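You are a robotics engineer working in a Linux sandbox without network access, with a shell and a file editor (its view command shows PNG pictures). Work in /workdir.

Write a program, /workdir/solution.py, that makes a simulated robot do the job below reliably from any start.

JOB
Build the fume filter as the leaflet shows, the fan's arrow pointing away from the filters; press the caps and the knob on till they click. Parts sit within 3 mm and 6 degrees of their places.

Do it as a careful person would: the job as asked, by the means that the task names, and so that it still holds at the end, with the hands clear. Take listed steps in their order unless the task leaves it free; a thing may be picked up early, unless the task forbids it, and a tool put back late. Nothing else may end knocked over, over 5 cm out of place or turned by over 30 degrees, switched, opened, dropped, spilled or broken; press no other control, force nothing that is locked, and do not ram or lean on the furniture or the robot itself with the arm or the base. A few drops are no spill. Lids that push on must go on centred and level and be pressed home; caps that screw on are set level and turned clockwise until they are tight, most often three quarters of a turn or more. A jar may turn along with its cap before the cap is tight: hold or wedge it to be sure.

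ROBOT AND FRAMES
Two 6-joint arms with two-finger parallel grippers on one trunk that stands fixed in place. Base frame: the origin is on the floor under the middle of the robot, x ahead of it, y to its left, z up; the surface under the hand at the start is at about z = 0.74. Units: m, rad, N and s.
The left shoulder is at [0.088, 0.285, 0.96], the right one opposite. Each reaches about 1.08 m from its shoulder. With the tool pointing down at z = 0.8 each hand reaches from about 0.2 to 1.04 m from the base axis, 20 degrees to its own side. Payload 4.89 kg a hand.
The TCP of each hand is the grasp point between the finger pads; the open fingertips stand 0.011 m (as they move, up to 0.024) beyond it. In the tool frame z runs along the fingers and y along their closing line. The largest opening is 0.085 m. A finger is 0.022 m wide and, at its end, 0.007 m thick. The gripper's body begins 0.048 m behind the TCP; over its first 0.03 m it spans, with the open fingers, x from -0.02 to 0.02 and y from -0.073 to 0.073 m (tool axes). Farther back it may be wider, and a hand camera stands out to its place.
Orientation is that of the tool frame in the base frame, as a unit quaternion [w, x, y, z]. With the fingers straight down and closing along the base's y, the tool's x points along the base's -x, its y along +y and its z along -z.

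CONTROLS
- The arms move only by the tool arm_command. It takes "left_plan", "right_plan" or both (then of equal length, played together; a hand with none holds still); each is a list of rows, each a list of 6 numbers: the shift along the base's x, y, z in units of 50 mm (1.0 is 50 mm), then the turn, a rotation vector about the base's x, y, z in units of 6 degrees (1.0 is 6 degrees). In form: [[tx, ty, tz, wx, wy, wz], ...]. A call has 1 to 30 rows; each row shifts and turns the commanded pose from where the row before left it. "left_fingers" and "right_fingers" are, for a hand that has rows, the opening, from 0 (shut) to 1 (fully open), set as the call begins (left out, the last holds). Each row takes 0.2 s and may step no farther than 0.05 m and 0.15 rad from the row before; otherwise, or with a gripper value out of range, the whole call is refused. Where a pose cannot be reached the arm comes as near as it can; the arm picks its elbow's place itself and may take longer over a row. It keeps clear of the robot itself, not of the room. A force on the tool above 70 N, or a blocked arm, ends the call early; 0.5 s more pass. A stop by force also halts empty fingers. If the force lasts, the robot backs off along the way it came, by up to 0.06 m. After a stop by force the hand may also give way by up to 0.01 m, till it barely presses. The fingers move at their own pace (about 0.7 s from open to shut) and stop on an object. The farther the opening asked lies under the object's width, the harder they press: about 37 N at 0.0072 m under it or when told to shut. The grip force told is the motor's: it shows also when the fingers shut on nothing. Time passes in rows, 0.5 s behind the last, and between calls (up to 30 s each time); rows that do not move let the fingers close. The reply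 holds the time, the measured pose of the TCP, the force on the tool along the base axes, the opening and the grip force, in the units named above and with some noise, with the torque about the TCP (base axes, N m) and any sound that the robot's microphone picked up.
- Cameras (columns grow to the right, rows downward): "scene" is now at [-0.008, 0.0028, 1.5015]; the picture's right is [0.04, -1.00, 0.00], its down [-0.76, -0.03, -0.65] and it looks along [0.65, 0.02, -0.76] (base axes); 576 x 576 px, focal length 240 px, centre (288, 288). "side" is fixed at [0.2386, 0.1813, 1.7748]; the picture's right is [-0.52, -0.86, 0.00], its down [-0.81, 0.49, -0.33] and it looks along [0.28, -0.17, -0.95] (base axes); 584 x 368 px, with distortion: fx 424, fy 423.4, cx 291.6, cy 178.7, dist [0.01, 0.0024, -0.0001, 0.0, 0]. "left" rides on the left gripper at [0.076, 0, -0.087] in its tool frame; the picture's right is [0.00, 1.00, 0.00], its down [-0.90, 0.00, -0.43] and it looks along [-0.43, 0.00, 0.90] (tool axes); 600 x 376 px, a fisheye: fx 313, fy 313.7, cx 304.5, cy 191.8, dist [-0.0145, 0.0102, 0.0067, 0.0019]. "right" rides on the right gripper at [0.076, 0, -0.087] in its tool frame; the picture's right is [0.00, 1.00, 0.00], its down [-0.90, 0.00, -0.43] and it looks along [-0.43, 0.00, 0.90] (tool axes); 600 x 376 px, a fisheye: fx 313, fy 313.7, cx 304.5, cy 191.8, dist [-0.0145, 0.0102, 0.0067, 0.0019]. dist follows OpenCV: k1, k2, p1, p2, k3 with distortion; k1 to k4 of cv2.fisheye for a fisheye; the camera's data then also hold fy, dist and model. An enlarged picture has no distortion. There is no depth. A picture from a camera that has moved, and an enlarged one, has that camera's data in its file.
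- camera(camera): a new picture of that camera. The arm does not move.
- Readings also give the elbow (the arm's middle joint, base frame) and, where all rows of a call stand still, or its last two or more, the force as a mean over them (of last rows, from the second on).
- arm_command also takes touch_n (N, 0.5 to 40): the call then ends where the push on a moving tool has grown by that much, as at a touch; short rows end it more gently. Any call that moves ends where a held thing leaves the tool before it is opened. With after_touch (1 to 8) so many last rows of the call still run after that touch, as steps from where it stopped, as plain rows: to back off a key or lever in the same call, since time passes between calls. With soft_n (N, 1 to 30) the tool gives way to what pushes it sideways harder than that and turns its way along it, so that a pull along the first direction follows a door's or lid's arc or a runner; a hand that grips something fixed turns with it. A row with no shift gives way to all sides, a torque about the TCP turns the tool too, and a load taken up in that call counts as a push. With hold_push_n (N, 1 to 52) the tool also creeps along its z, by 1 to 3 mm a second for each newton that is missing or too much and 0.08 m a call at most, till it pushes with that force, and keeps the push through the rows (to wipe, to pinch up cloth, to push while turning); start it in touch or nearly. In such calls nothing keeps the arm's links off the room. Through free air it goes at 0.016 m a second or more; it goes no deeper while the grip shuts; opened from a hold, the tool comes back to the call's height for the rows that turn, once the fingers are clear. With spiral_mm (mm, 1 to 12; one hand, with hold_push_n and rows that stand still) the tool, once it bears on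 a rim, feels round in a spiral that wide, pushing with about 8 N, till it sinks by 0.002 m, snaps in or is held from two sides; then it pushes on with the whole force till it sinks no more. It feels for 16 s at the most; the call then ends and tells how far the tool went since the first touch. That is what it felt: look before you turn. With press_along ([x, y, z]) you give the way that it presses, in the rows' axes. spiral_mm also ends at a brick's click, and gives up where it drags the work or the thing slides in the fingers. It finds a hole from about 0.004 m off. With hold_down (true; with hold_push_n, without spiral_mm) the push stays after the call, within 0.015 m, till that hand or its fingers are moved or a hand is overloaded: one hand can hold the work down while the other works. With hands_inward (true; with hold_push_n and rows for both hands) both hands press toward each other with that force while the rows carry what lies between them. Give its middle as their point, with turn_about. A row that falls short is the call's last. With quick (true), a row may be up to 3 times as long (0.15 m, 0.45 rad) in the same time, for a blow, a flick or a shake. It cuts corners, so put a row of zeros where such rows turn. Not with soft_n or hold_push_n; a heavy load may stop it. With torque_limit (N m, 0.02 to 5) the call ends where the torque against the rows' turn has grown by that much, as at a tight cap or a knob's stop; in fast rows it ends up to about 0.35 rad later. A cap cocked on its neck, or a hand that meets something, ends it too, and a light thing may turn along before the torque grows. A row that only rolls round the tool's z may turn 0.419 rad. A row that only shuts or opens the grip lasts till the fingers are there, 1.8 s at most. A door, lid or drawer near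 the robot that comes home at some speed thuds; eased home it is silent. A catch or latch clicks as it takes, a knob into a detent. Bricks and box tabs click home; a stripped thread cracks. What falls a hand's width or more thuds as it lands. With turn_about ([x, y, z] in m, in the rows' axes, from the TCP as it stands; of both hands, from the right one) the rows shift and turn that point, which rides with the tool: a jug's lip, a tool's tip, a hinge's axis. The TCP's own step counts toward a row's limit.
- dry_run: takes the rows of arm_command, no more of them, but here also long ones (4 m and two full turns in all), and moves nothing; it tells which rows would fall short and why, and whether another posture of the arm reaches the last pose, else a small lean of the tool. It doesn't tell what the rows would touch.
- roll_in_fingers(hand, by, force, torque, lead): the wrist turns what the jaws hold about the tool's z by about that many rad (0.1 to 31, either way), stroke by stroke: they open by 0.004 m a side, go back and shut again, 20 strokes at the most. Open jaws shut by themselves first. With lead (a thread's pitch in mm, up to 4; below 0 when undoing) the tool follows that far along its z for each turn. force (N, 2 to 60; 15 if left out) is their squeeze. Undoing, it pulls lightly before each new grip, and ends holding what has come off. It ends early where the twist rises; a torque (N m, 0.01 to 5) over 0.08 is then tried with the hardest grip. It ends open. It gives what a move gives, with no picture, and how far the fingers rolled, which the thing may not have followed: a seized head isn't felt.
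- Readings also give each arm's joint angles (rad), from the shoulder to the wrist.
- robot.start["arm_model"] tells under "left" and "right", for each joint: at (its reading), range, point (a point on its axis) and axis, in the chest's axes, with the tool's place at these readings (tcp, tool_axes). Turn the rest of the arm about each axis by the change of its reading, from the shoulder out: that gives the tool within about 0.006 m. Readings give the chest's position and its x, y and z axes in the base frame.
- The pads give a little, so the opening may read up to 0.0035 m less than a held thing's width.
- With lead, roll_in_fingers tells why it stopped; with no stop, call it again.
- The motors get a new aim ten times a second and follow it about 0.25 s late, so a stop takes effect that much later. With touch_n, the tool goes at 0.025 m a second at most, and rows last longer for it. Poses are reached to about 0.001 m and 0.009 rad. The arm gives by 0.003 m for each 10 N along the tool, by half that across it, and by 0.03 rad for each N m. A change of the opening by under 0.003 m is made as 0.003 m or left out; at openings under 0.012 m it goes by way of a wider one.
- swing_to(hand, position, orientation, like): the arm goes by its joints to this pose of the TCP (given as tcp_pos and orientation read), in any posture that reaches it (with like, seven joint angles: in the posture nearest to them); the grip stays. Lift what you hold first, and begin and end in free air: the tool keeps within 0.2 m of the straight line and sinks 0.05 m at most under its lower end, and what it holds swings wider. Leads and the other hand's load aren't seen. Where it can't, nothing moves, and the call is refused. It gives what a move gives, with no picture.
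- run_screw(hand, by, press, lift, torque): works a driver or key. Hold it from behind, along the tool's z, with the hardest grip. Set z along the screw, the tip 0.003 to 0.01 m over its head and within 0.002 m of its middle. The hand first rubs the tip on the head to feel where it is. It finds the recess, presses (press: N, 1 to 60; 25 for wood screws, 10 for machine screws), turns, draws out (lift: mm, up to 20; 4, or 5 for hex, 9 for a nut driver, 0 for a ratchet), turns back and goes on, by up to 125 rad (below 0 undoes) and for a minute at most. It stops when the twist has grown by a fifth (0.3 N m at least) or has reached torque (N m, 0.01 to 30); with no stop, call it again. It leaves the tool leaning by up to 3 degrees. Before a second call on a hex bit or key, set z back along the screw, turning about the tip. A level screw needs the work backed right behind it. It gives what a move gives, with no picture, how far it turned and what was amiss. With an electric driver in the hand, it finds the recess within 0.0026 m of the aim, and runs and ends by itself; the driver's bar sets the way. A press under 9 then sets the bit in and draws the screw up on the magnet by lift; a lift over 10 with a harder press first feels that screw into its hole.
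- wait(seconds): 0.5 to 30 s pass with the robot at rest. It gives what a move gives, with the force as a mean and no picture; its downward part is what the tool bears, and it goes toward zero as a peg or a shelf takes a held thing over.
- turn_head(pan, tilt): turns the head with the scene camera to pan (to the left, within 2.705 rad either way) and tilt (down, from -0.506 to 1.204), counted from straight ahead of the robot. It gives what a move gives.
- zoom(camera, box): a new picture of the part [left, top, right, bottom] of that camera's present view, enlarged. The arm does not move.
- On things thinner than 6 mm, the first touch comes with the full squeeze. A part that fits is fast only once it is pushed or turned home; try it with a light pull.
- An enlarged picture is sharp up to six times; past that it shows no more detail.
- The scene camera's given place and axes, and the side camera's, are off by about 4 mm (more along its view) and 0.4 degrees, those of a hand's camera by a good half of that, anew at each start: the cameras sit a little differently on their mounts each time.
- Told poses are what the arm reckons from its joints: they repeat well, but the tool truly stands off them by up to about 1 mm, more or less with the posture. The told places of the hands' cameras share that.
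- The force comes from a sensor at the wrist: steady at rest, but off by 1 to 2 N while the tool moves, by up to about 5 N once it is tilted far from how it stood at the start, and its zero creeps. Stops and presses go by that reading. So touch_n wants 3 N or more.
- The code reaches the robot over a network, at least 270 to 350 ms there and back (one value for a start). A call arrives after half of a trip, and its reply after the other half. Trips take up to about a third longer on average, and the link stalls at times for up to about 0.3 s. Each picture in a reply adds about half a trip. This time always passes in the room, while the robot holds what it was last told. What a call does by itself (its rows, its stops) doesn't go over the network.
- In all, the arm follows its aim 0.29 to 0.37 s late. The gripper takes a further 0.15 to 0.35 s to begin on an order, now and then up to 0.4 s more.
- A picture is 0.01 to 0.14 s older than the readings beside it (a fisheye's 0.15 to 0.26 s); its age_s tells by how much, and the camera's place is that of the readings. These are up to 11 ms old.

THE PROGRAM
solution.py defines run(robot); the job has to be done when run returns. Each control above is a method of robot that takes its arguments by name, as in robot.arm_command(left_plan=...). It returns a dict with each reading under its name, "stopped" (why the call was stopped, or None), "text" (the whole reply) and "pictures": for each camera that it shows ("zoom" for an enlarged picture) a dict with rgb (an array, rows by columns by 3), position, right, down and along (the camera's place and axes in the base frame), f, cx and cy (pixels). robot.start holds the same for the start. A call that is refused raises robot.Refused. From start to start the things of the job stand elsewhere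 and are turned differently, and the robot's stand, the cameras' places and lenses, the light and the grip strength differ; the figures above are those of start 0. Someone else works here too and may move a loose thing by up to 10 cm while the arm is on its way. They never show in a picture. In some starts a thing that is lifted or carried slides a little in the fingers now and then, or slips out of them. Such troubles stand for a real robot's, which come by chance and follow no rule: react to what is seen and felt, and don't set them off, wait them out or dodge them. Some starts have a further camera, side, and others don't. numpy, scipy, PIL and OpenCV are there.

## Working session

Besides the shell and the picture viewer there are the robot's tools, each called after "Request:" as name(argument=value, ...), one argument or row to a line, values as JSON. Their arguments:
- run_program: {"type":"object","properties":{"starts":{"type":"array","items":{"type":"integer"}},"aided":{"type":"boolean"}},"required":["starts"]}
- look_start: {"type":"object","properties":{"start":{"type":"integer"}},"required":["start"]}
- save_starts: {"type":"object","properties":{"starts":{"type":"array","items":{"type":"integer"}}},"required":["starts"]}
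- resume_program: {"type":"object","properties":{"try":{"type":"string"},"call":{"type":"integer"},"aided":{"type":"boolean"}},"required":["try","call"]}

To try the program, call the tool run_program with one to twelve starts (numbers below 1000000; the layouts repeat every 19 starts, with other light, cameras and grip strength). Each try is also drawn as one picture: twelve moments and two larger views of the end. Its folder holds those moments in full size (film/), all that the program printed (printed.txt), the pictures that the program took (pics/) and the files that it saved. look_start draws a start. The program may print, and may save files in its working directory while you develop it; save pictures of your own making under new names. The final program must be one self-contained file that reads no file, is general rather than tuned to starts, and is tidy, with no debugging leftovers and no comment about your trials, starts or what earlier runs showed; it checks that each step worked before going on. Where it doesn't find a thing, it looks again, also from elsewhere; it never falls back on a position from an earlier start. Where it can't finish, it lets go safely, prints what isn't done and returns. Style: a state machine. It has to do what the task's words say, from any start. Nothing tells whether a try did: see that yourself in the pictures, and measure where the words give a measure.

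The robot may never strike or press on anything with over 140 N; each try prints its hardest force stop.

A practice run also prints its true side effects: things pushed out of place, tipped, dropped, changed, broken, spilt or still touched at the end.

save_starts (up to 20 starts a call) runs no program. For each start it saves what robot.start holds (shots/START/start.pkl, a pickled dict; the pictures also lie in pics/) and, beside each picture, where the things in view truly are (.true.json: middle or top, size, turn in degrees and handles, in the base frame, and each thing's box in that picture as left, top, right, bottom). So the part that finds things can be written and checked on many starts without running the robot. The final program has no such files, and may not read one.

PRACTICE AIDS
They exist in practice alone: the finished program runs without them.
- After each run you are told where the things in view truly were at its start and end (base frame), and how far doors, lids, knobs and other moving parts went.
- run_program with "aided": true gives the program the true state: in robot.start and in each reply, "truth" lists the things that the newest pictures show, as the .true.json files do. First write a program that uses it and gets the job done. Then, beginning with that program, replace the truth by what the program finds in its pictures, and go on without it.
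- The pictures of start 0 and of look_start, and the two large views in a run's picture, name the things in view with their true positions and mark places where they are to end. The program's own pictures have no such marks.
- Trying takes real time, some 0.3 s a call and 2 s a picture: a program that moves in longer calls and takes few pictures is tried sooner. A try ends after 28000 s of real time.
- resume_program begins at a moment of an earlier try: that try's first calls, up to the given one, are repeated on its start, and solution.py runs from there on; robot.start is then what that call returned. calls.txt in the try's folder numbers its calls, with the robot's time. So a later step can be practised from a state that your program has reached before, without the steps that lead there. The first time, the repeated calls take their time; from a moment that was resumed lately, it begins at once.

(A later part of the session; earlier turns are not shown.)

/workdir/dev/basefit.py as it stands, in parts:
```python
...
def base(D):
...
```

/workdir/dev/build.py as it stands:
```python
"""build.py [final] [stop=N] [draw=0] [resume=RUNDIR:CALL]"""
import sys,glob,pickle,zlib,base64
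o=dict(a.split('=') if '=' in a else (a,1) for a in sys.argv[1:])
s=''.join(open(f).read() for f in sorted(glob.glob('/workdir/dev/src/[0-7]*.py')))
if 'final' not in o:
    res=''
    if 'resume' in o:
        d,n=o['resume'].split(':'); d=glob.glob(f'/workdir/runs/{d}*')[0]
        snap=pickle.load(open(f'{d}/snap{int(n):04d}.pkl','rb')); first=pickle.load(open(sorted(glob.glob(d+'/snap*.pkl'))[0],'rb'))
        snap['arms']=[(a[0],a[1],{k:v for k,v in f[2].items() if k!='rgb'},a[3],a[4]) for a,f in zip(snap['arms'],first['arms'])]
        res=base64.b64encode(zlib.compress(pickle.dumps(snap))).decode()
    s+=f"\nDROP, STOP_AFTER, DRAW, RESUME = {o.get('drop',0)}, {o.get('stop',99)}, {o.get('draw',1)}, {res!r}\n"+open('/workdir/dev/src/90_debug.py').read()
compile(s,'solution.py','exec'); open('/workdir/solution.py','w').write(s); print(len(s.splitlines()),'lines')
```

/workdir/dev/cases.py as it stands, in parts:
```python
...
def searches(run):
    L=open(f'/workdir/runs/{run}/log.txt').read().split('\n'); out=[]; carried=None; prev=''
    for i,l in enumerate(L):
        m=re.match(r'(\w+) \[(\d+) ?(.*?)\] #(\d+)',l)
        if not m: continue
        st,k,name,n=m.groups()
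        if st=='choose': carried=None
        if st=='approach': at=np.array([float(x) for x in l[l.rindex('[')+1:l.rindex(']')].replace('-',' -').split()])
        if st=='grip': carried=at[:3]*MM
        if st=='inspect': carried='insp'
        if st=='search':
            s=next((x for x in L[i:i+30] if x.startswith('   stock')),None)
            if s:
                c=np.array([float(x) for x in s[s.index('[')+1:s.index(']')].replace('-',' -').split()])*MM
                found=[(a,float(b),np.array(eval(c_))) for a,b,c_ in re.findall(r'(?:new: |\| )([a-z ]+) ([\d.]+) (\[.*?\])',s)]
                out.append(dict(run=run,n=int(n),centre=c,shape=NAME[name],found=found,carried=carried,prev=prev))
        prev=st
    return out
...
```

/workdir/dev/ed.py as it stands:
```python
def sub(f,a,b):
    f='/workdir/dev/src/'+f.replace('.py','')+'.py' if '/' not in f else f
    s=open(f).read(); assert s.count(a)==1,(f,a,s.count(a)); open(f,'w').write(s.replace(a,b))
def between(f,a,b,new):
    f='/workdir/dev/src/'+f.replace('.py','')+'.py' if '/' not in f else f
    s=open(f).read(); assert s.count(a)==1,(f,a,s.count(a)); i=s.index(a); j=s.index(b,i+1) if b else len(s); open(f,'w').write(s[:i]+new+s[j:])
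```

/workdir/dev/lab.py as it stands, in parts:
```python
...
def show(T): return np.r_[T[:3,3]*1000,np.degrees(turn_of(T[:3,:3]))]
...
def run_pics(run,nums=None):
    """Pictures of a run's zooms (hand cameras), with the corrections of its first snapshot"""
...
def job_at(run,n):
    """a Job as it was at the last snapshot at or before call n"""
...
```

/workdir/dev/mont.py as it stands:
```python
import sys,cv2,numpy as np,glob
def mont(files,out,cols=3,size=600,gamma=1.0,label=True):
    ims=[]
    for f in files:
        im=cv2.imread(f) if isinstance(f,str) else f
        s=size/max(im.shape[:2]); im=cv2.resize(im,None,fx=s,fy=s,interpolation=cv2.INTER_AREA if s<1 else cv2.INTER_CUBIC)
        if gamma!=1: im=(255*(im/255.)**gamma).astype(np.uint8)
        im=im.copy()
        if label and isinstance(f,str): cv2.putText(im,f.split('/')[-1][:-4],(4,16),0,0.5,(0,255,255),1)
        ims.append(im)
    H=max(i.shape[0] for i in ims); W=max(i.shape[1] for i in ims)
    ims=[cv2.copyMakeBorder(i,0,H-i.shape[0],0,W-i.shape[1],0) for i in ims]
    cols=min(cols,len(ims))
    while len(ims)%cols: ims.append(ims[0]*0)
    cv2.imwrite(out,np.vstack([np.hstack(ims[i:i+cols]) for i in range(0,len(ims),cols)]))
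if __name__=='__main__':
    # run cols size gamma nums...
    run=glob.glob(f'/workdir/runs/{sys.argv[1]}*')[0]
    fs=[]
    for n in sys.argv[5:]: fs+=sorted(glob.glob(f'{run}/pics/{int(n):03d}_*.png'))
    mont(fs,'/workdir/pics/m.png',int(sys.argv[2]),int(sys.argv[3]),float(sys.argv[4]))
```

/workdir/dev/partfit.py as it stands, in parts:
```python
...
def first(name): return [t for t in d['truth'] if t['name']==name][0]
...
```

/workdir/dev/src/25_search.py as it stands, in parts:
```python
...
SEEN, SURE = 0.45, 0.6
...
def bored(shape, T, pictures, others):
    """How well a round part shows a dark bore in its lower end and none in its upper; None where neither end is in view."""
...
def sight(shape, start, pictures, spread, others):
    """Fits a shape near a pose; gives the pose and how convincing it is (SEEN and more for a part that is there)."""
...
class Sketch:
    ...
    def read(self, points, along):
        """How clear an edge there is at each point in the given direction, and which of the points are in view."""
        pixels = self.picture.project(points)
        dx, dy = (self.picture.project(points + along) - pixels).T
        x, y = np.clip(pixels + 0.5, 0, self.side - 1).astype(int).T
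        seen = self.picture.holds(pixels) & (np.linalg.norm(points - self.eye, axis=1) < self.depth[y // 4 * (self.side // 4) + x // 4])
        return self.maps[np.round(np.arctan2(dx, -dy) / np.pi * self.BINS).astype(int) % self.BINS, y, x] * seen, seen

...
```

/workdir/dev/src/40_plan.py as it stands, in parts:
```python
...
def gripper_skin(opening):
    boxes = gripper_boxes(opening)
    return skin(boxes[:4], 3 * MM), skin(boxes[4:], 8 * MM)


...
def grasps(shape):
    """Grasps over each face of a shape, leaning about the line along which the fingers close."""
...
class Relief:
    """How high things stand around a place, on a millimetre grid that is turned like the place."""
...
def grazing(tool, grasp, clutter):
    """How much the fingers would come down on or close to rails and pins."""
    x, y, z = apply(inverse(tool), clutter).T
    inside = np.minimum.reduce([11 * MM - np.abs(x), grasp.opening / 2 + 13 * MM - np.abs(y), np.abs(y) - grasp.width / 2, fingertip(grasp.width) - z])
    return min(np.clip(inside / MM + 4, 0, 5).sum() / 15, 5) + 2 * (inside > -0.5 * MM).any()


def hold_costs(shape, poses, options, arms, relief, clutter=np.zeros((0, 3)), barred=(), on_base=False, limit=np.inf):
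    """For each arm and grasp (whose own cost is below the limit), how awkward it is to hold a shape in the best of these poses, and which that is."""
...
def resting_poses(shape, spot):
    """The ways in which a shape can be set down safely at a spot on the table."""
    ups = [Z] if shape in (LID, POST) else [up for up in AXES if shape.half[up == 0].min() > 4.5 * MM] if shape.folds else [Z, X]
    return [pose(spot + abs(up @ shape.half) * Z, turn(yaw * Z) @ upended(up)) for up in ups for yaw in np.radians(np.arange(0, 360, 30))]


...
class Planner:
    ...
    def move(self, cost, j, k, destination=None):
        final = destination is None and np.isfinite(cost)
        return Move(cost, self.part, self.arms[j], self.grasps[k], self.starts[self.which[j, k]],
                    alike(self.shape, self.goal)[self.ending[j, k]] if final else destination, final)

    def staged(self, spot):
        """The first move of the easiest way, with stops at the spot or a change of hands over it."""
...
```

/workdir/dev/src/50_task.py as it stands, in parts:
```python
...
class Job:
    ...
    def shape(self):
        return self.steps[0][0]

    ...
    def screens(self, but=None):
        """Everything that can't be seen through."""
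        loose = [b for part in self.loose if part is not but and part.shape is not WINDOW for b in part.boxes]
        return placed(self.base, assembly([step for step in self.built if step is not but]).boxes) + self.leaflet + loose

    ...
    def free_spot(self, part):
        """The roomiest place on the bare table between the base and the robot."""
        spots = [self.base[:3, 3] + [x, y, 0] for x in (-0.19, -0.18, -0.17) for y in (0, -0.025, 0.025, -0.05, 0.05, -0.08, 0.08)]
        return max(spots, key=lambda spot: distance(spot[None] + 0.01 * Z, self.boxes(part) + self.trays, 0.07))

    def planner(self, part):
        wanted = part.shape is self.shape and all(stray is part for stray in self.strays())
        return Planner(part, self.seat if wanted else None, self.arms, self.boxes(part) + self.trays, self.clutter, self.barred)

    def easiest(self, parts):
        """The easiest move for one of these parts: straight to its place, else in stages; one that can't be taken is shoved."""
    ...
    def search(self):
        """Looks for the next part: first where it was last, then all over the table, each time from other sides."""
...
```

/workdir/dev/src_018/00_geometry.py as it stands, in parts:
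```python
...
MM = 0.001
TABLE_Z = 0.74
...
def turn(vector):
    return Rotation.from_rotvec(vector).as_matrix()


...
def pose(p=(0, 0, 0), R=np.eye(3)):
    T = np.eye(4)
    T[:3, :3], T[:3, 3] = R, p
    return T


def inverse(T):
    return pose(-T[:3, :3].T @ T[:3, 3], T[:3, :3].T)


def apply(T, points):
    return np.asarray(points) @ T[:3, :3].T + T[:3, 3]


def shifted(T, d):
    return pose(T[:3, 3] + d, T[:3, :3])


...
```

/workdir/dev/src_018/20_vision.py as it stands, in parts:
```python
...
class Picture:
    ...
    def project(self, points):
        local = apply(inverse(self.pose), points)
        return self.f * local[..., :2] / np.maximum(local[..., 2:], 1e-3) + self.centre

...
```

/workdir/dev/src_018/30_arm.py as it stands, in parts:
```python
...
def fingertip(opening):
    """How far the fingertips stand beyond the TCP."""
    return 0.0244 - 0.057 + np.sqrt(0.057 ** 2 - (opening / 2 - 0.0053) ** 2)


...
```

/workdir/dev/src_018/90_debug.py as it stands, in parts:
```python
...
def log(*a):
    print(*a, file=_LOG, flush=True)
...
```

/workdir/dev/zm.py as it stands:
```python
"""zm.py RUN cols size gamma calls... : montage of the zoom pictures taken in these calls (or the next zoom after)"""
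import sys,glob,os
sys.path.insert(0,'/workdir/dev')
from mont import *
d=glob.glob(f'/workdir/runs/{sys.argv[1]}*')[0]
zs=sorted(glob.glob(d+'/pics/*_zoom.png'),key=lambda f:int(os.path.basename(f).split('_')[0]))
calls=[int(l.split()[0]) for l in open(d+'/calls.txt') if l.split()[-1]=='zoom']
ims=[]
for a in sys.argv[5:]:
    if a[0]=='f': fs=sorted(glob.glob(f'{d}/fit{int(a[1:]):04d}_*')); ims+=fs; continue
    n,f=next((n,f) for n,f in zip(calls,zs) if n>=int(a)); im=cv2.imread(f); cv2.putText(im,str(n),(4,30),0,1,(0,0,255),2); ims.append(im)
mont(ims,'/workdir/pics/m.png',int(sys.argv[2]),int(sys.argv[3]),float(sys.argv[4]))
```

View /workdir/pics/m.png

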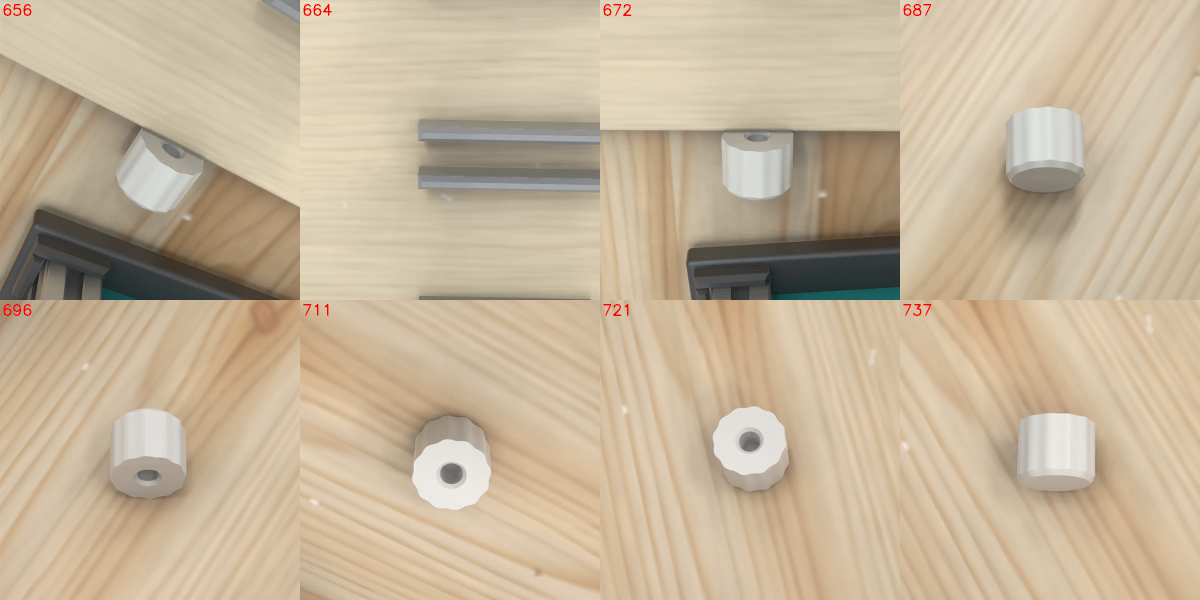

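```bash
cd /workdir && cat > dev/t7.py <<'EOF'
"""t7.py pattern: replays the inspections of round parts"""
from cases import *
for d in sorted(glob.glob('/workdir/runs/'+sys.argv[1])):
    run=os.path.basename(d); L=open(d+'/log.txt').read().split('\n'); items=[]
    for i,l in enumerate(L):
        m=re.match(r'inspect \[\d+ (cap|knob)\] #(\d+)',l)
        if m:
            f=next((x for x in L[i:i+6] if 'fit#' in x),None); me=next((x for x in L[i:i+7] if 'merit=' in x),None)
            if f and me: items.append((int(m.group(2)),int(re.search(r'fit#(\d+) (\w+)',f).group(1)),re.search(r'fit#(\d+) (\w+)',f).group(2),float(me.split('=')[1])))
    pics,_=run_pics(run,{k for _,k,_,_ in items}); out=[]
    for n,k,name,old in items:
        if name not in('cap','knob') or k not in pics: continue
        job=job_at(run,n); P=[pics[k]]
        c=[p for p in job.loose if p.shape.name==name]
        if not c: continue
        part=min(c,key=lambda p:np.linalg.norm(P[0].project(p.pose[:3,3])-300))
        spread=(4,4,1,1.5,1.5,4) if part.merit>SURE else (4,4,2,3,3,4)
        T,a=sight(part.shape,part.pose,P,spread,job.screens(part)); R,b=sight(part.shape,part.pose@pose(R=turn(np.pi*X)),P,spread,job.screens(part))
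        up=T[2,2]; bo=bored(part.shape,T,P,job.screens(part))
        flag='!' if abs(a-old)>.08 or b>a-.15 else ''
        out.append(f"{flag}{k}{name[0]}{'^' if up>.9 else 'v' if up<-.9 else '-'} {old:.2f}>{a:.2f}/{b:.2f}"+(f' b={bo if bo is None else round(bo,2)}' if flag else ''))
    print(run[2:].replace('start',''),' | '.join(out),flush=True)
EOF
(dev/py dev/t7.py '018*' > /tmp/a.txt 2>&1 &  dev/py dev/t7.py '017*' > /tmp/b.txt 2>&1; wait); cat /tmp/a.txt /tmp/b.txt
```

```text
8_133 
8_136 418c^ 0.85>0.91/0.17 | 438c^ 0.89>0.89/0.18 | 458c^ 0.82>0.82/0.17 | 489c^ 0.92>0.92/0.18 | 509k^ 0.88>0.88/0.13
8_137 565c^ 0.82>0.82/0.16 | 593c^ 0.83>0.83/0.16 | 615c^ 0.86>0.86/0.18 | 634c^ 0.89>0.89/0.19 | !656k- 0.10>0.48/0.77 b=0.74 | !664k- 0.13>0.08/0.14 b=0.18 | 672k- 0.79>0.79/0.37 | !687k- 0.29>0.91/0.15 b=1.0 | !696k- 0.55>0.11/0.86 b=0.0 | !711k^ 0.14>0.14/0.61 b=0.0 | 721kv 0.64>0.64/0.14 | 737k- 1.00>1.00/0.73 | 751k^ 0.84>0.84/0.11
8_138 421c^ 1.01>1.01/0.19 | 445c^ 0.94>0.94/0.18 | 470c^ 0.84>0.84/0.16 | 496c^ 0.83>0.83/0.16 | 518k^ 0.96>0.96/0.13
8_139 451c^ 0.92>0.92/0.19 | 474c^ 0.80>0.80/0.16 | 496c^ 0.81>0.81/0.17 | 532c^ 0.85>0.85/0.15 | 552k^ 0.92>0.92/0.15
8_140 439c^ 0.88>0.88/0.17 | 457c^ 0.91>0.91/0.17 | 479c^ 0.97>0.97/0.18 | 500c^ 0.97>0.97/0.18 | 525c^ 0.91>0.91/0.17 | 545k^ 0.83>0.83/0.14
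8_142 554c^ 0.91>0.91/0.18 | 575c^ 0.94>0.94/0.19 | 596cv 0.87>0.87/0.14 | 610c- 1.04>1.04/0.69 | 625c^ 0.97>0.97/0.19 | 654c^ 0.84>0.84/0.16 | !677k- 0.81>0.81/1.04 b=1.0 | !693k^ 0.14>0.14/0.67 b=0.0 | 702kv 0.65>0.65/0.14 | 717k- 1.17>1.17/0.79 | 732k^ 0.99>0.99/0.13
8_143 429c^ 0.90>0.90/0.18 | 451c^ 0.83>0.83/0.16 | 472c^ 0.84>0.84/0.17 | 493c^ 0.90>0.90/0.18 | 514k^ 1.02>1.02/0.14
8_147 449c^ 0.88>0.88/0.17 | 475c^ 0.85>0.85/0.17 | 495c^ 0.94>0.94/0.17 | 515c^ 0.90>0.90/0.19 | 536k^ 0.90>0.90/0.13
8_149 500c^ 0.83>0.83/0.16 | 522c^ 0.94>0.94/0.18 | 551c^ 0.94>0.94/0.18 | 572cv 0.91>0.91/0.15 | 587c- 1.07>1.07/0.74 | 601c- 1.03>1.03/0.17 | 615c^ 0.82>0.82/0.15 | 636k^ 0.87>0.87/0.16
8_150 435c^ 0.95>0.95/0.19 | 460c^ 0.86>0.86/0.17 | 483c^ 0.90>0.90/0.17 | 490c^ 0.84>0.84/0.16 | 511c^ 0.89>0.89/0.17 | 517c^ 0.91>0.91/0.18 | 523c^ 0.85>0.89/0.17 | 535c^ 0.92>0.92/0.18 | 541c^ 0.83>0.83/0.17 | 548c^ 0.95>0.95/0.17 | 561c^ 0.91>0.91/0.18 | 567c^ 0.75>0.75/0.11 | 573c^ 1.00>1.00/0.17 | 579c^ 1.02>1.02/0.17 | 592c^ 0.69>0.69/0.14 | 598c^ 0.79>0.79/0.16 | 605c^ 0.87>0.87/0.19 | !619c- 0.58>0.12/0.10 b=0.0 | 625c- 0.72>0.72/0.55 | !633c- 0.50>0.50/0.49 b=None | 641c- 0.56>0.60/0.13 | 654c- 0.90>0.90/0.67 | 669c- 0.99>0.99/0.69 | 683c- 0.99>0.99/0.67 | 697c- 1.05>1.05/0.73 | 711c- 1.04>1.04/0.71 | 725c- 1.06>1.06/0.70 | 742c- 1.05>1.05/0.85 | 757c- 1.05>1.05/0.72 | 772c- 1.05>1.05/0.88 | 787c- 1.04>1.04/0.70 | 801c- 1.06>1.06/0.73 | 816c- 1.06>1.06/0.72 | 830c- 1.00>1.00/0.68
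8_151 441c^ 0.98>0.98/0.19 | 460c^ 0.83>0.83/0.17 | 481c^ 0.83>0.83/0.17 | !500c^ 0.00>0.01/0.00 b=1.0 | 508c- 1.00>1.00/0.16 | 523c^ 0.92>0.92/0.18 | 545k^ 0.83>0.83/0.11
7_114 536c^ 0.91>0.91/0.18 | 552c^ 0.79>0.79/0.16 | 574c^ 0.90>0.90/0.17 | 599c^ 0.78>0.78/0.16 | 620c^ 1.04>1.04/0.22 | 635c^ 0.82>0.82/0.16 | 641c^ 0.88>0.88/0.17 | 647c^ 0.81>0.81/0.15 | 660c^ 0.84>0.84/0.16 | 666c^ 0.80>0.80/0.16 | 673c^ 0.82>0.82/0.16 | 697k^ 0.81>0.81/0.10
7_115 
7_116 487c^ 0.84>0.84/0.16 | 505c^ 1.02>1.02/0.19 | 528c^ 0.86>0.86/0.18 | 550c^ 0.94>0.94/0.19 | 574c- 0.39>0.39/0.09 | 602c- 0.82>0.82/0.15 | 617c- 1.05>1.05/0.17 | 632c^ 0.84>0.84/0.16 | 652k^ 1.15>1.15/0.18
7_117 
7_119 433c^ 1.01>1.01/0.20 | 459c^ 0.84>0.84/0.17 | 482c^ 0.97>0.97/0.19 | 512c^ 0.86>0.86/0.16 | 518c^ 0.86>0.86/0.16 | 526c^ 0.88>0.88/0.16 | 534c^ 0.84>0.84/0.16 | 547c- 0.87>0.87/0.16 | 557c- 0.95>0.95/0.15 | 564c- 0.88>0.88/0.16 | !572c- 0.89>0.89/0.76 b=None | !585c- 0.65>0.65/0.71 b=None | 594c- 0.92>0.92/0.72 | 610c- 0.85>0.85/0.13 | 626c^ 0.85>0.85/0.16 | 651k^ 1.09>1.09/0.16
7_120 
7_121 
7_124 521c^ 0.81>0.81/0.16 | 544c^ 0.92>0.92/0.17 | 564c^ 0.92>0.92/0.18 | 580c^ 0.88>0.88/0.18 | 600c^ 0.87>0.87/0.17 | 623k^ 1.13>1.13/0.18
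7_125 470c^ 0.86>0.86/0.16 | 490c^ 0.92>0.92/0.19 | 512c^ 0.91>0.91/0.18 | 535c^ 0.94>0.94/0.18 | 557k^ 1.16>1.16/0.22
7_130 
7_131 
7_132 501c^ 0.93>0.93/0.19 | 520c^ 0.85>0.85/0.17 | 539c^ 0.76>0.76/0.14 | 555c^ 0.95>0.95/0.21 | !579c^ 0.00>0.01/0.00 b=1.0 | 587cv 0.97>0.97/0.17 | 601c- 1.03>1.03/0.14 | 615c^ 0.83>0.83/0.16 | 635k^ 0.91>0.91/0.14
```

```bash
cd /workdir && python3 dev/zm.py 018_start150 4 300 0.7 511 605 619 625 633 641 654 697; cat > /tmp/t.py <<'EOF'
from lab import *
import time
def desc(m): 
    if not np.isfinite(m.cost): return 'inf'
    tool=m.start@m.grasp.tool
    return f"{m.arm.name} cost {m.cost:.1f} final {m.final} w {m.grasp.width*1000:.0f} d {m.grasp.depth*1000:.1f} tilt {np.degrees(np.arccos(-tool[2,2])):.0f} closing {tool[:3,1].round(2)} goal z {m.goal[:3,2].round(2)} at {(m.goal[:3,3]*1000).round()}"
for n in (509,515,521,533,695,709):
    job=job_at('018_start150',n); part=[p for p in job.loose if p.shape is job.shape][0]
    t=time.time(); m=job.easiest([part]); print(n,show(part.pose).round(),len(job.clutter),len(job.barred),desc(m),f'{time.time()-t:.1f}s')
EOF
dev/py /tmp/t.py
```

```text
Traceback (most recent call last):
  File "/tmp/t.py", line 9, in <module>
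    t=time.time(); m=job.easiest([part]); print(n,show(part.pose).round(),len(job.clutter),len(job.barred),desc(m),f'{time.time()-t:.1f}s')
                     ~~~~~~~~~~~^^^^^^^^
  File "/workdir/dev/src/50_task.py", line 101, in easiest
    planners = sorted(map(self.planner, parts), key=lambda planner: planner.direct.cost + 3 * (planner.part.merit < SURE))
  File "/workdir/dev/src/50_task.py", line 97, in planner
    return Planner(part, self.seat if wanted else None, self.arms, self.boxes(part) + self.trays, self.clutter, self.barred)
  File "/workdir/dev/src/40_plan.py", line 201, in __init__
    self.grasps, self.starts = grasps(shape), alike(shape, unrolled(part.pose) if shape is POST else part.pose)
                               ~~~~~~^^^^^^^
  File "/workdir/dev/src/40_plan.py", line 66, in grasps
    return list(round_grasps(shape))
  File "/workdir/dev/src/40_plan.py", line 57, in round_grasps
    for depth, beyond, cost in [(2 * top - (2.5 - share) * MM, 11 - 7 * share, 0)] + [(top + MM, 1, 1.5)] * (tilt ** 2 > 0.6):
                                                                                     ~~~~~~~~~~~~~~~~~~~~~^~~~~~~~~~~~~~~~~~~
TypeError: can't multiply sequence by non-int of type 'numpy.bool'
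```

View /workdir/pics/m.png

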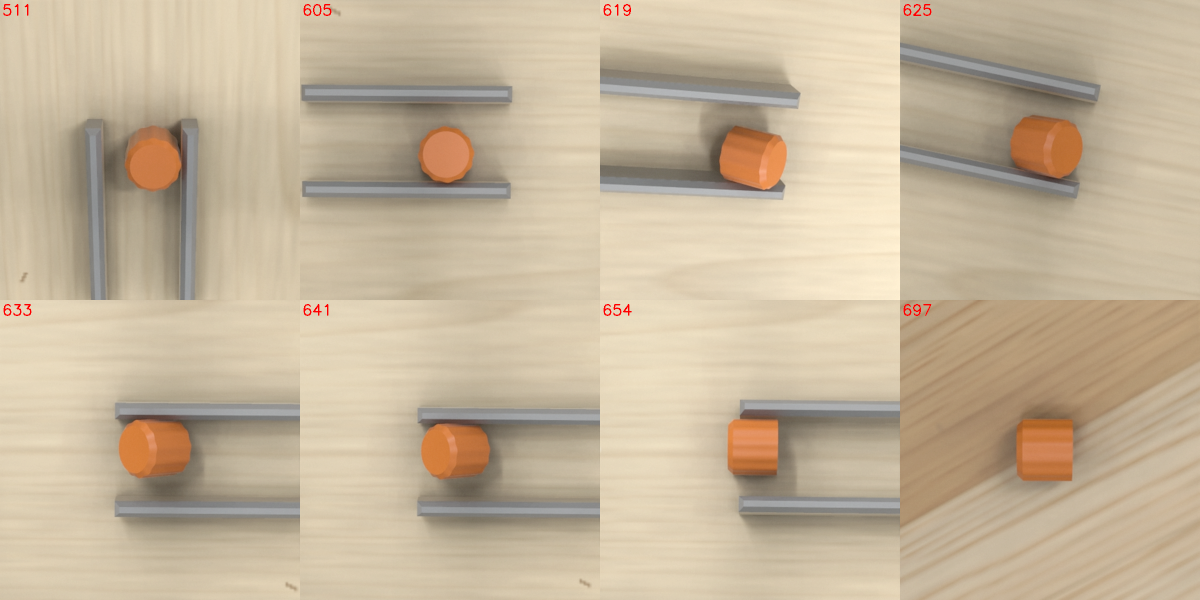

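```bash
cd /workdir && cat > /tmp/e.py <<'EOF'
from ed import *
sub('40_plan',"""[(top + MM, 1, 1.5)] * (tilt ** 2 > 0.6):""","""[(top + MM, 1, 1.5)] * int(share == 1):""")
EOF
dev/py /tmp/e.py; dev/py /tmp/t.py
```

```text
509 [774. 342. 756.  -0.   0.  -0.] 0 0 left cost 0.0 final True w 16 d 11.5 tilt nan closing [ 0.  1. -0.] goal z [0. 0. 1.] at [626.  56. 845.] 0.9s
515 [774. 342. 756.   0.   0.  -0.] 200 1 left cost 7.2 final True w 16 d 11.5 tilt nan closing [-1.    0.01  0.  ] goal z [0. 0. 1.] at [626.  56. 845.] 1.9s
521 [774. 343. 756.   0.   0.  -1.] 375 2 left cost 9.1 final True w 16 d 11.5 tilt 0 closing [-0.49  0.87  0.  ] goal z [0. 0. 1.] at [626.  56. 845.] 2.0s
533 [774. 343. 756.   0.  -0.   0.] 567 2 left cost 9.1 final True w 16 d 11.5 tilt 0 closing [-0.5   0.87 -0.  ] goal z [0. 0. 1.] at [626.  56. 845.] 2.0s
695 [548. 116. 748.  47. -81.  47.] 3449 11 left cost 12.8 final False w 0 d 0.0 tilt 0 closing [ 0.5   0.87 -0.  ] goal z [-0.5  -0.86  0.  ] at [536.  95. 748.] 2.5s
709 [548. 117. 748.  47. -81.  47.] 3449 11 left cost 13.5 final False w 0 d 0.0 tilt 0 closing [-0.  1. -0.] goal z [-0.5  -0.86  0.  ] at [548.  92. 748.] 2.6s/tmp/t.py:6: RuntimeWarning: invalid value encountered in arccos
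  return f"{m.arm.name} cost {m.cost:.1f} final {m.final} w {m.grasp.width*1000:.0f} d {m.grasp.depth*1000:.1f} tilt {np.degrees(np.arccos(-tool[2,2])):.0f} closing {tool[:3,1].round(2)} goal z {m.goal[:3,2].round(2)} at {(m.goal[:3,3]*1000).round()}"
```

```bash
cd /workdir && cat > /tmp/t.py <<'EOF'
from lab import *
import time
def desc(m): 
    if not np.isfinite(m.cost): return 'inf'
    tool=m.start@m.grasp.tool
    return f"{m.arm.name} cost {m.cost:.1f} final {m.final} w {m.grasp.width*1000:.0f} d {m.grasp.depth*1000:.1f} tilt {np.degrees(np.arccos(min(1,-tool[2,2]))):.0f} closing {tool[:3,1].round(2)} goal z {m.goal[:3,2].round(2)} at {(m.goal[:3,3]*1000).round()}"
job=job_at('018_start150',695); part=[p for p in job.loose if p.shape is job.shape][0]
print(show(job.base), show(part.pose), job.free_spot(part), [show(b[0]) for b in job.trays])
pl=job.planner(part); spot=job.free_spot(part)
print('first',np.sort(pl.first.ravel())[:10]); print('last',np.sort(pl.last.ravel())[:10])
print(desc(pl.staged(spot)))
for j,k in np.argwhere(np.isfinite(pl.first)):
    g=pl.grasps[k]; print(j,k,round(pl.first[j,k],1),round(pl.last[j,k],1),'z',g.tool[:3,2].round(2),'y',g.tool[:3,1].round(2),g.cost)
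EOF
dev/py /tmp/t.py
```

```text
[737.31  66.37 738.08   0.     0.   -21.19] [548.03 116.43 748.    46.51 -81.01  46.51] [0.55 0.12 0.74] [array([703.79, 324.77, 744.5 ,   0.01,   0.  ,  -0.01]), array([ 721.39, -251.12,  744.5 ,   -0.01,    0.01,   -1.27])]
first [0.   0.   0.   0.01 0.01 0.03 0.03 0.03 0.05 0.05]
last [0.   0.   0.04 0.04 0.13 0.13 0.13 0.13 0.17 0.17]
inf
0 26 0.8 inf z [-1.  0.  0.] y [0. 1. 0.] 0
0 27 1.0 inf z [-0.98  0.    0.17] y [0. 1. 0.] 0
0 28 1.0 inf z [-0.98  0.   -0.17] y [0. 1. 0.] 0
0 30 1.4 inf z [-0.94  0.   -0.34] y [0. 1. 0.] 0
0 32 1.9 inf z [-0.88  0.   -0.47] y [0. 1. 0.] 0
0 34 1.8 inf z [-0.81  0.   -0.59] y [0. 1. 0.] 0
0 36 4.2 inf z [-0.71  0.    0.71] y [0. 1. 0.] 1.5
0 37 2.7 inf z [-0.71  0.   -0.71] y [0. 1. 0.] 0
0 38 4.2 inf z [-0.71  0.   -0.71] y [0. 1. 0.] 1.5
0 39 1.0 inf z [1. 0. 0.] y [0. 1. 0.] 0
0 40 1.1 inf z [ 0.98  0.   -0.17] y [0. 1. 0.] 0
0 41 1.1 inf z [0.98 0.   0.17] y [0. 1. 0.] 0
0 42 1.4 inf z [ 0.94  0.   -0.34] y [0. 1. 0.] 0
0 44 1.9 inf z [ 0.88  0.   -0.47] y [0. 1. 0.] 0
0 46 1.8 inf z [ 0.81  0.   -0.59] y [0. 1. 0.] 0
0 48 2.6 inf z [ 0.71  0.   -0.71] y [0. 1. 0.] 0
0 49 4.1 inf z [ 0.71  0.   -0.71] y [0. 1. 0.] 1.5
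0 78 1.0 inf z [-1.  0.  0.] y [ 0. -1.  0.] 0
0 79 1.1 inf z [-0.98  0.   -0.17] y [ 0. -1.  0.] 0
0 80 1.1 inf z [-0.98  0.    0.17] y [ 0. -1.  0.] 0
0 81 1.4 inf z [-0.94  0.   -0.34] y [ 0. -1.  0.] 0
0 83 1.9 inf z [-0.88  0.   -0.47] y [ 0. -1.  0.] 0
0 85 1.8 inf z [-0.81  0.   -0.59] y [ 0. -1.  0.] 0
0 87 2.6 inf z [-0.71  0.   -0.71] y [ 0. -1.  0.] 0
0 88 4.1 inf z [-0.71  0.   -0.71] y [ 0. -1.  0.] 1.5
0 91 0.8 inf z [1. 0. 0.] y [ 0. -1.  0.] 0
0 92 1.0 inf z [0.98 0.   0.17] y [ 0. -1.  0.] 0
0 93 1.0 inf z [ 0.98  0.   -0.17] y [ 0. -1.  0.] 0
0 95 1.4 inf z [ 0.94  0.   -0.34] y [ 0. -1.  0.] 0
0 97 1.9 inf z [ 0.88  0.   -0.47] y [ 0. -1.  0.] 0
0 99 1.8 inf z [ 0.81  0.   -0.59] y [ 0. -1.  0.] 0
0 101 4.2 inf z [0.71 0.   0.71] y [ 0. -1.  0.] 1.5
0 102 2.7 inf z [ 0.71  0.   -0.71] y [ 0. -1.  0.] 0
0 103 4.2 inf z [ 0.71  0.   -0.71] y [ 0. -1.  0.] 1.5
0 117 0.0 inf z [-1.  0.  0.] y [ 0.  0. -1.] 0
0 118 0.0 inf z [-0.98  0.17  0.  ] y [ 0.  0. -1.] 0
0 119 0.1 inf z [-0.98 -0.17  0.  ] y [ 0.  0. -1.] 0
0 120 0.0 inf z [-0.94  0.34  0.  ] y [ 0.  0. -1.] 0
0 121 0.0 inf z [-0.94 -0.34  0.  ] y [ 0.  0. -1.] 0
0 122 0.0 inf z [-0.88  0.47  0.  ] y [ 0.  0. -1.] 0
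0 123 0.0 inf z [-0.88 -0.47  0.  ] y [ 0.  0. -1.] 0
0 124 0.0 inf z [-0.81  0.59  0.  ] y [ 0.  0. -1.] 0
0 125 0.0 inf z [-0.81 -0.59  0.  ] y [ 0.  0. -1.] 0
0 126 0.0 inf z [-0.71  0.71  0.  ] y [ 0.  0. -1.] 0
0 127 1.5 inf z [-0.71  0.71  0.  ] y [ 0.  0. -1.] 1.5
0 128 0.0 inf z [-0.71 -0.71  0.  ] y [ 0.  0. -1.] 0
0 129 1.5 inf z [-0.71 -0.71  0.  ] y [ 0.  0. -1.] 1.5
1 26 0.9 inf z [-1.  0.  0.] y [0. 1. 0.] 0
1 27 1.0 inf z [-0.98  0.    0.17] y [0. 1. 0.] 0
1 28 1.0 inf z [-0.98  0.   -0.17] y [0. 1. 0.] 0
1 30 1.3 inf z [-0.94  0.   -0.34] y [0. 1. 0.] 0
1 32 1.8 inf z [-0.88  0.   -0.47] y [0. 1. 0.] 0
1 34 1.7 inf z [-0.81  0.   -0.59] y [0. 1. 0.] 0
1 37 2.6 inf z [-0.71  0.   -0.71] y [0. 1. 0.] 0
1 38 4.1 inf z [-0.71  0.   -0.71] y [0. 1. 0.] 1.5
1 39 1.4 inf z [1. 0. 0.] y [0. 1. 0.] 0
1 40 1.5 inf z [ 0.98  0.   -0.17] y [0. 1. 0.] 0
1 41 1.6 inf z [0.98 0.   0.17] y [0. 1. 0.] 0
1 42 1.9 inf z [ 0.94  0.   -0.34] y [0. 1. 0.] 0
1 44 2.4 inf z [ 0.88  0.   -0.47] y [0. 1. 0.] 0
1 46 2.3 inf z [ 0.81  0.   -0.59] y [0. 1. 0.] 0
1 48 3.2 inf z [ 0.71  0.   -0.71] y [0. 1. 0.] 0
1 49 4.7 inf z [ 0.71  0.   -0.71] y [0. 1. 0.] 1.5
1 78 1.4 inf z [-1.  0.  0.] y [ 0. -1.  0.] 0
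1 79 1.5 inf z [-0.98  0.   -0.17] y [ 0. -1.  0.] 0
1 80 1.6 inf z [-0.98  0.    0.17] y [ 0. -1.  0.] 0
1 81 1.9 inf z [-0.94  0.   -0.34] y [ 0. -1.  0.] 0
1 83 2.4 inf z [-0.88  0.   -0.47] y [ 0. -1.  0.] 0
1 85 2.3 inf z [-0.81  0.   -0.59] y [ 0. -1.  0.] 0
1 87 3.2 inf z [-0.71  0.   -0.71] y [ 0. -1.  0.] 0
1 88 4.7 inf z [-0.71  0.   -0.71] y [ 0. -1.  0.] 1.5
1 91 0.9 inf z [1. 0. 0.] y [ 0. -1.  0.] 0
1 92 1.0 inf z [0.98 0.   0.17] y [ 0. -1.  0.] 0
1 93 1.0 inf z [ 0.98  0.   -0.17] y [ 0. -1.  0.] 0
1 95 1.3 inf z [ 0.94  0.   -0.34] y [ 0. -1.  0.] 0
1 97 1.8 inf z [ 0.88  0.   -0.47] y [ 0. -1.  0.] 0
1 99 1.7 inf z [ 0.81  0.   -0.59] y [ 0. -1.  0.] 0
1 102 2.6 inf z [ 0.71  0.   -0.71] y [ 0. -1.  0.] 0
1 103 4.1 inf z [ 0.71  0.   -0.71] y [ 0. -1.  0.] 1.5
1 105 0.6 inf z [-0.98 -0.17  0.  ] y [0. 0. 1.] 0
1 106 0.9 inf z [-0.98  0.17  0.  ] y [0. 0. 1.] 0
1 107 0.5 inf z [-0.94 -0.34  0.  ] y [0. 0. 1.] 0
1 108 0.6 inf z [-0.94  0.34  0.  ] y [0. 0. 1.] 0
1 109 0.6 inf z [-0.88 -0.47  0.  ] y [0. 0. 1.] 0
1 110 0.8 inf z [-0.88  0.47  0.  ] y [0. 0. 1.] 0
1 111 0.5 inf z [-0.81 -0.59  0.  ] y [0. 0. 1.] 0
1 112 0.5 inf z [-0.81  0.59  0.  ] y [0. 0. 1.] 0
1 113 0.7 inf z [-0.71 -0.71  0.  ] y [0. 0. 1.] 0
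1 114 2.2 inf z [-0.71 -0.71  0.  ] y [0. 0. 1.] 1.5
1 115 0.7 inf z [-0.71  0.71  0.  ] y [0. 0. 1.] 0
1 116 2.2 inf z [-0.71  0.71  0.  ] y [0. 0. 1.] 1.5
1 117 0.2 inf z [-1.  0.  0.] y [ 0.  0. -1.] 0
1 118 0.3 inf z [-0.98  0.17  0.  ] y [ 0.  0. -1.] 0
1 119 0.4 inf z [-0.98 -0.17  0.  ] y [ 0.  0. -1.] 0
1 120 0.3 inf z [-0.94  0.34  0.  ] y [ 0.  0. -1.] 0
1 121 0.3 inf z [-0.94 -0.34  0.  ] y [ 0.  0. -1.] 0
1 122 0.3 inf z [-0.88  0.47  0.  ] y [ 0.  0. -1.] 0
1 123 0.2 inf z [-0.88 -0.47  0.  ] y [ 0.  0. -1.] 0
1 124 0.3 inf z [-0.81  0.59  0.  ] y [ 0.  0. -1.] 0
1 125 0.3 inf z [-0.81 -0.59  0.  ] y [ 0.  0. -1.] 0
1 126 0.3 inf z [-0.71  0.71  0.  ] y [ 0.  0. -1.] 0
1 127 1.8 inf z [-0.71  0.71  0.  ] y [ 0.  0. -1.] 1.5
1 128 0.2 inf z [-0.71 -0.71  0.  ] y [ 0.  0. -1.] 0
1 129 1.7 inf z [-0.71 -0.71  0.  ] y [ 0.  0. -1.] 1.5
```

```bash
cd /workdir && cat >> /tmp/t.py <<'EOF'
print('----')
shape=part.shape; rests=resting_poses(shape,spot); relief=Relief(pose(spot),pl.others)
for T in rests[:12:3]:
    for lift in (0,3,5.5,8):
        c=hold_costs(shape,[shifted(T,lift*MM*Z)],pl.grasps,pl.arms,relief,limit=1.6)[0]
        print(lift,[(j,k,round(c[j,k],1)) for j,k in np.argwhere(np.isfinite(c+pl.first)).tolist()])
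for k in (37,38,48,49,36):
    g=pl.grasps[k]; print(k,apply(g.tool,gripper_skin(g.opening)[0])[:,2].min()*1000, apply(g.tool,gripper_skin(g.opening)[1])[:,2].min()*1000,apply(g.tool,gripper_skin(g.opening)[0])[:,0].min()*1000)
EOF
dev/py /tmp/t.py | sed -n '/----/,$p'
```

```text
----
0 []
3 []
5.5 []
8 [(0, 48, np.float64(2.5)), (0, 102, np.float64(3.1)), (1, 48, np.float64(2.6)), (1, 102, np.float64(3.1))]
0 []
3 []
5.5 []
8 [(0, 37, np.float64(2.7))]
0 []
3 []
5.5 []
8 [(0, 37, np.float64(3.1)), (0, 87, np.float64(2.5)), (1, 37, np.float64(3.1)), (1, 87, np.float64(2.6))]
0 []
3 []
5.5 []
8 [(0, 102, np.float64(2.7))]
37 -11.182342754631069 10.737967462151907 -6.125993568527031
38 -14.18234275463107 7.737967462151907 -0.6259935685270293
48 -11.182342754631069 -3.5405748913761115 -36.30041330266582
49 -14.18234275463107 -6.540574891376112 -41.80041330266582
36 -28.244064116561784 -240.94679852391548 -0.6259935685270293
```

```bash
cd /workdir && cat > /tmp/e.py <<'EOF'
from ed import *
sub('50_task',"""spots = [self.base[:3, 3] + [x, y, 0] for x in""","""spots = [np.r_[self.base[:2, 3] + [x, y], TABLE_Z] for x in""")
EOF
dev/py /tmp/e.py; cat > /tmp/t.py <<'EOF'
from lab import *
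import time
def desc(m): 
    if not np.isfinite(m.cost): return 'inf'
    tool=m.start@m.grasp.tool
    return f"{m.arm.name} cost {m.cost:.1f} final {m.final} w {m.grasp.width*1000:.0f} d {m.grasp.depth*1000:.1f} tilt {np.degrees(np.arccos(min(1,-tool[2,2]))):.0f} closing {tool[:3,1].round(2)} goal z {m.goal[:3,2].round(2)} at {(m.goal[:3,3]*1000).round()}"
job=job_at('018_start150',695); part=[p for p in job.loose if p.shape is job.shape][0]
print(desc(job.easiest([part])))
job=job_at('018_start150',515); job.barred=[]; part=[p for p in job.loose if p.shape is job.shape][0]
pl=job.planner(part); spot=job.free_spot(part); print(desc(pl.direct)); 
d=pl.direct; pl.direct=pl.move(np.inf,0,0); print(desc(pl.staged(spot)))
for k in np.argsort(pl.first[0])[:14]:
    g=pl.grasps[k]; tool=pl.starts[pl.which[0,k]]@g.tool
    x,y,z=apply(inverse(tool),pl.clutter).T
    inside = np.minimum.reduce([11 * MM - np.abs(x), g.opening / 2 + 13 * MM - np.abs(y), np.abs(y) - g.width / 2, fingertip(g.width) - z])
    print(k,round(pl.first[0,k],1),'graze',round(grazing(tool,g,pl.clutter),1),round(np.clip(inside / MM + 4, 0, 5).sum() / 15,1),np.sort(inside)[::-1][[0,3,10]]*1000,'z',tool[:3,2].round(2),'y',tool[:3,1].round(2),g.cost)
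c=pl.clutter; print(len(c)); im=np.zeros((400,400),np.uint8)
for p in c: cv2.circle(im,(int(200-(p[1]-part.pose[1,3])*4000),int(200-(p[0]-part.pose[0,3])*4000)),2,255,-1)
cv2.circle(im,(200,200),32,128); cv2.imwrite('pics/m.png',im)
EOF
dev/py /tmp/t.py
```

```text
left cost 8.2 final False w 16 d 14.5 tilt 45 closing [ 0.86 -0.5  -0.  ] goal z [0. 0. 1.] at [547. 116. 747.]
left cost 7.0 final True w 16 d 11.5 tilt 0 closing [0.01 1.   0.  ] goal z [0. 0. 1.] at [626.  56. 845.]
left cost 10.0 final False w 16 d 11.5 tilt 0 closing [0.01 1.   0.  ] goal z [0. 0. 1.] at [547. 116. 747.]
0 7.0 graze 7 26.3 [8.51 8.5  7.02] z [-0.  0. -1.] y [0.01 1.   0.  ] 0
52 7.0 graze 7 26.3 [8.51 8.5  7.02] z [-0.  0. -1.] y [0.01 1.   0.  ] 0
62 7.1 graze 3.0 3.0 [-2.07 -2.18 -2.24] z [ 0.01  0.71 -0.71] y [ 1.   -0.01 -0.  ] 1.5
10 7.1 graze 3.0 3.0 [-2.07 -2.18 -2.24] z [ 0.01  0.71 -0.71] y [ 1.   -0.01 -0.  ] 1.5
1 7.1 graze 7 26.8 [8.51 8.5  7.02] z [-0.17  0.   -0.98] y [0.01 1.   0.  ] 0
53 7.1 graze 7 26.8 [8.51 8.5  7.02] z [-0.17  0.   -0.98] y [0.01 1.   0.  ] 0
54 7.1 graze 7 26.3 [8.51 8.5  7.02] z [ 0.17 -0.   -0.98] y [0.01 1.   0.  ] 0
2 7.1 graze 7 26.3 [8.51 8.5  7.02] z [ 0.17 -0.   -0.98] y [0.01 1.   0.  ] 0
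12 7.2 graze 3.0 3.0 [-2.07 -2.18 -2.24] z [ 0.01  0.71 -0.71] y [-1.    0.01  0.  ] 1.5
64 7.2 graze 3.0 3.0 [-2.07 -2.18 -2.24] z [ 0.01  0.71 -0.71] y [-1.    0.01  0.  ] 1.5
56 7.5 graze 7 27.2 [8.48 8.05 7.02] z [ 0.34 -0.   -0.94] y [0.01 1.   0.  ] 0
4 7.5 graze 7 27.2 [8.48 8.05 7.02] z [ 0.34 -0.   -0.94] y [0.01 1.   0.  ] 0
3 7.5 graze 7 27.6 [8.21 8.15 6.99] z [-0.34  0.   -0.94] y [0.01 1.   0.  ] 0
55 7.5 graze 7 27.6 [8.21 8.15 6.99] z [-0.34  0.   -0.94] y [0.01 1.   0.  ] 0
200
```

View /workdir/pics/m.png

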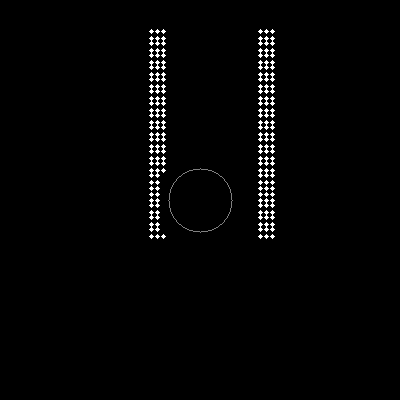

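```bash
cd /workdir && cat > /tmp/e.py <<'EOF'
from ed import *
sub('40_plan',"""np.clip(inside / MM + 4, 0, 5).sum() / 15, 5) + 2""","""np.clip(inside / MM + 4, 0, 5).sum() / 15, 15) + 2""")
EOF
dev/py /tmp/e.py; dev/py /tmp/t.py | head -12; cat dev/t6.py | head -40
```

```text
left cost 8.2 final False w 16 d 14.5 tilt 45 closing [ 0.86 -0.5  -0.  ] goal z [0. 0. 1.] at [547. 116. 747.]
left cost 15.2 final True w 16 d 11.5 tilt 0 closing [-0.96  0.27  0.  ] goal z [0. 0. 1.] at [626.  56. 845.]
left cost 12.7 final False w 16 d 8.0 tilt 45 closing [-1.    0.01  0.  ] goal z [0. 0. 1.] at [547. 116. 747.]
10 7.1 graze 3.0 3.0 [-2.07 -2.18 -2.24] z [ 0.01  0.71 -0.71] y [ 1.   -0.01 -0.  ] 1.5
62 7.1 graze 3.0 3.0 [-2.07 -2.18 -2.24] z [ 0.01  0.71 -0.71] y [ 1.   -0.01 -0.  ] 1.5
12 7.2 graze 3.0 3.0 [-2.07 -2.18 -2.24] z [ 0.01  0.71 -0.71] y [-1.    0.01  0.  ] 1.5
64 7.2 graze 3.0 3.0 [-2.07 -2.18 -2.24] z [ 0.01  0.71 -0.71] y [-1.    0.01  0.  ] 1.5
52 15.2 graze 15.1 13.1 [3.28 2.03 0.81] z [-0.  0. -1.] y [-0.96  0.27  0.  ] 0
0 15.2 graze 15.1 13.1 [3.28 2.03 0.81] z [-0.  0. -1.] y [-0.96  0.27  0.  ] 0
1 15.8 graze 15.6 13.6 [3.47 2.12 0.81] z [-0.05 -0.17 -0.98] y [-0.96  0.27  0.  ] 0
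53 15.8 graze 15.6 13.6 [3.47 2.12 0.81] z [-0.05 -0.17 -0.98] y [-0.96  0.27  0.  ] 0
54 16.1 graze 15.6 13.6 [3.47 2.12 0.81] z [-0.05 -0.17 -0.98] y [ 0.96 -0.27 -0.  ] 0
"""plan + ideal execution of shoves on stuck cases"""
from lab import *
import time
CASES=[('017_start115',345,GRILLE),('017_start130',301,CARBON),('017_start117',306,CARBON),('017_start117',321,CARBON),('017_start117',333,CARBON),('017_start131',148,POST),('017_start121',308,CARBON),('017_start119',510,CAP),('017_start114',633,CAP),('017_start119',545,CAP)]
EXTRA={('017_start117',333):[911, 9, 758, -71, -62, -53],('017_start131',148):[714, 200, 760, 51, 100, 108]}
def desc(m): 
    t=m.start@m.grasp.tool
    kind='final' if m.final else 'hand' if m.onward else 'stage' if m.grasp.width else 'drag' if m.grasp.depth else 'push'
    return f"{m.part.shape.name} {show(m.start)[:3].round()} {m.arm.name} {kind} {m.cost:.1f} tool {(t[:3,3]*1000).round()} z {t[:3,2].round(1)} y {t[:3,1].round(1)}"+(f" way {((m.goal-m.start)[:2,3]*1000).round()}" if not m.grasp.width and np.isfinite(m.cost) else '')
for run,n,shape in [CASES[int(i)] for i in sys.argv[1:]]:
    job=job_at(run,n); print(run,n)
    if (run,n) in EXTRA: v=np.array(EXTRA[run,n],float); job.loose.append(Part(shape,rested(shape,pose(v[:3]*MM,turn(np.radians(v[3:])))),.8))
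    if shape is CAP:
        P=run_pics(run,range(n,n+4))[0]; P=P[min(k for k in P if k>n)]
        parts=[min((p for p in job.loose if p.shape is CAP),key=lambda p:np.linalg.norm(P.project(p.pose[:3,3])-300))]
        job.clutter=find_clutter(P,parts[0].pose,job.trays,job.boxes())
    for k in range(5):
        t=time.time()
        if shape is not CAP: parts=job.strays() or [p for p in job.loose if p.shape is job.shape and (abs(p.pose[2,2])<.9 or abs(p.pose[2,3]-.789)>.003)]
        m=job.easiest(parts); print('  ',desc(m),f'{time.time()-t:.0f}s',flush=True)
        if shape is CAP and k==0: print('   forced',desc(job.planner(parts[0]).shoved(job.free_spot(parts[0]),[])))
        if m.grasp.width or np.isinf(m.cost): break
        job.shoves.append(m)
        if not os.environ.get('STUCK'): m.part.pose=m.goal
```

```bash
cd /workdir && python3 dev/build.py && rm -rf dev/src_019 && cp -r dev/src dev/src_019
```

```text
2132 lines
```

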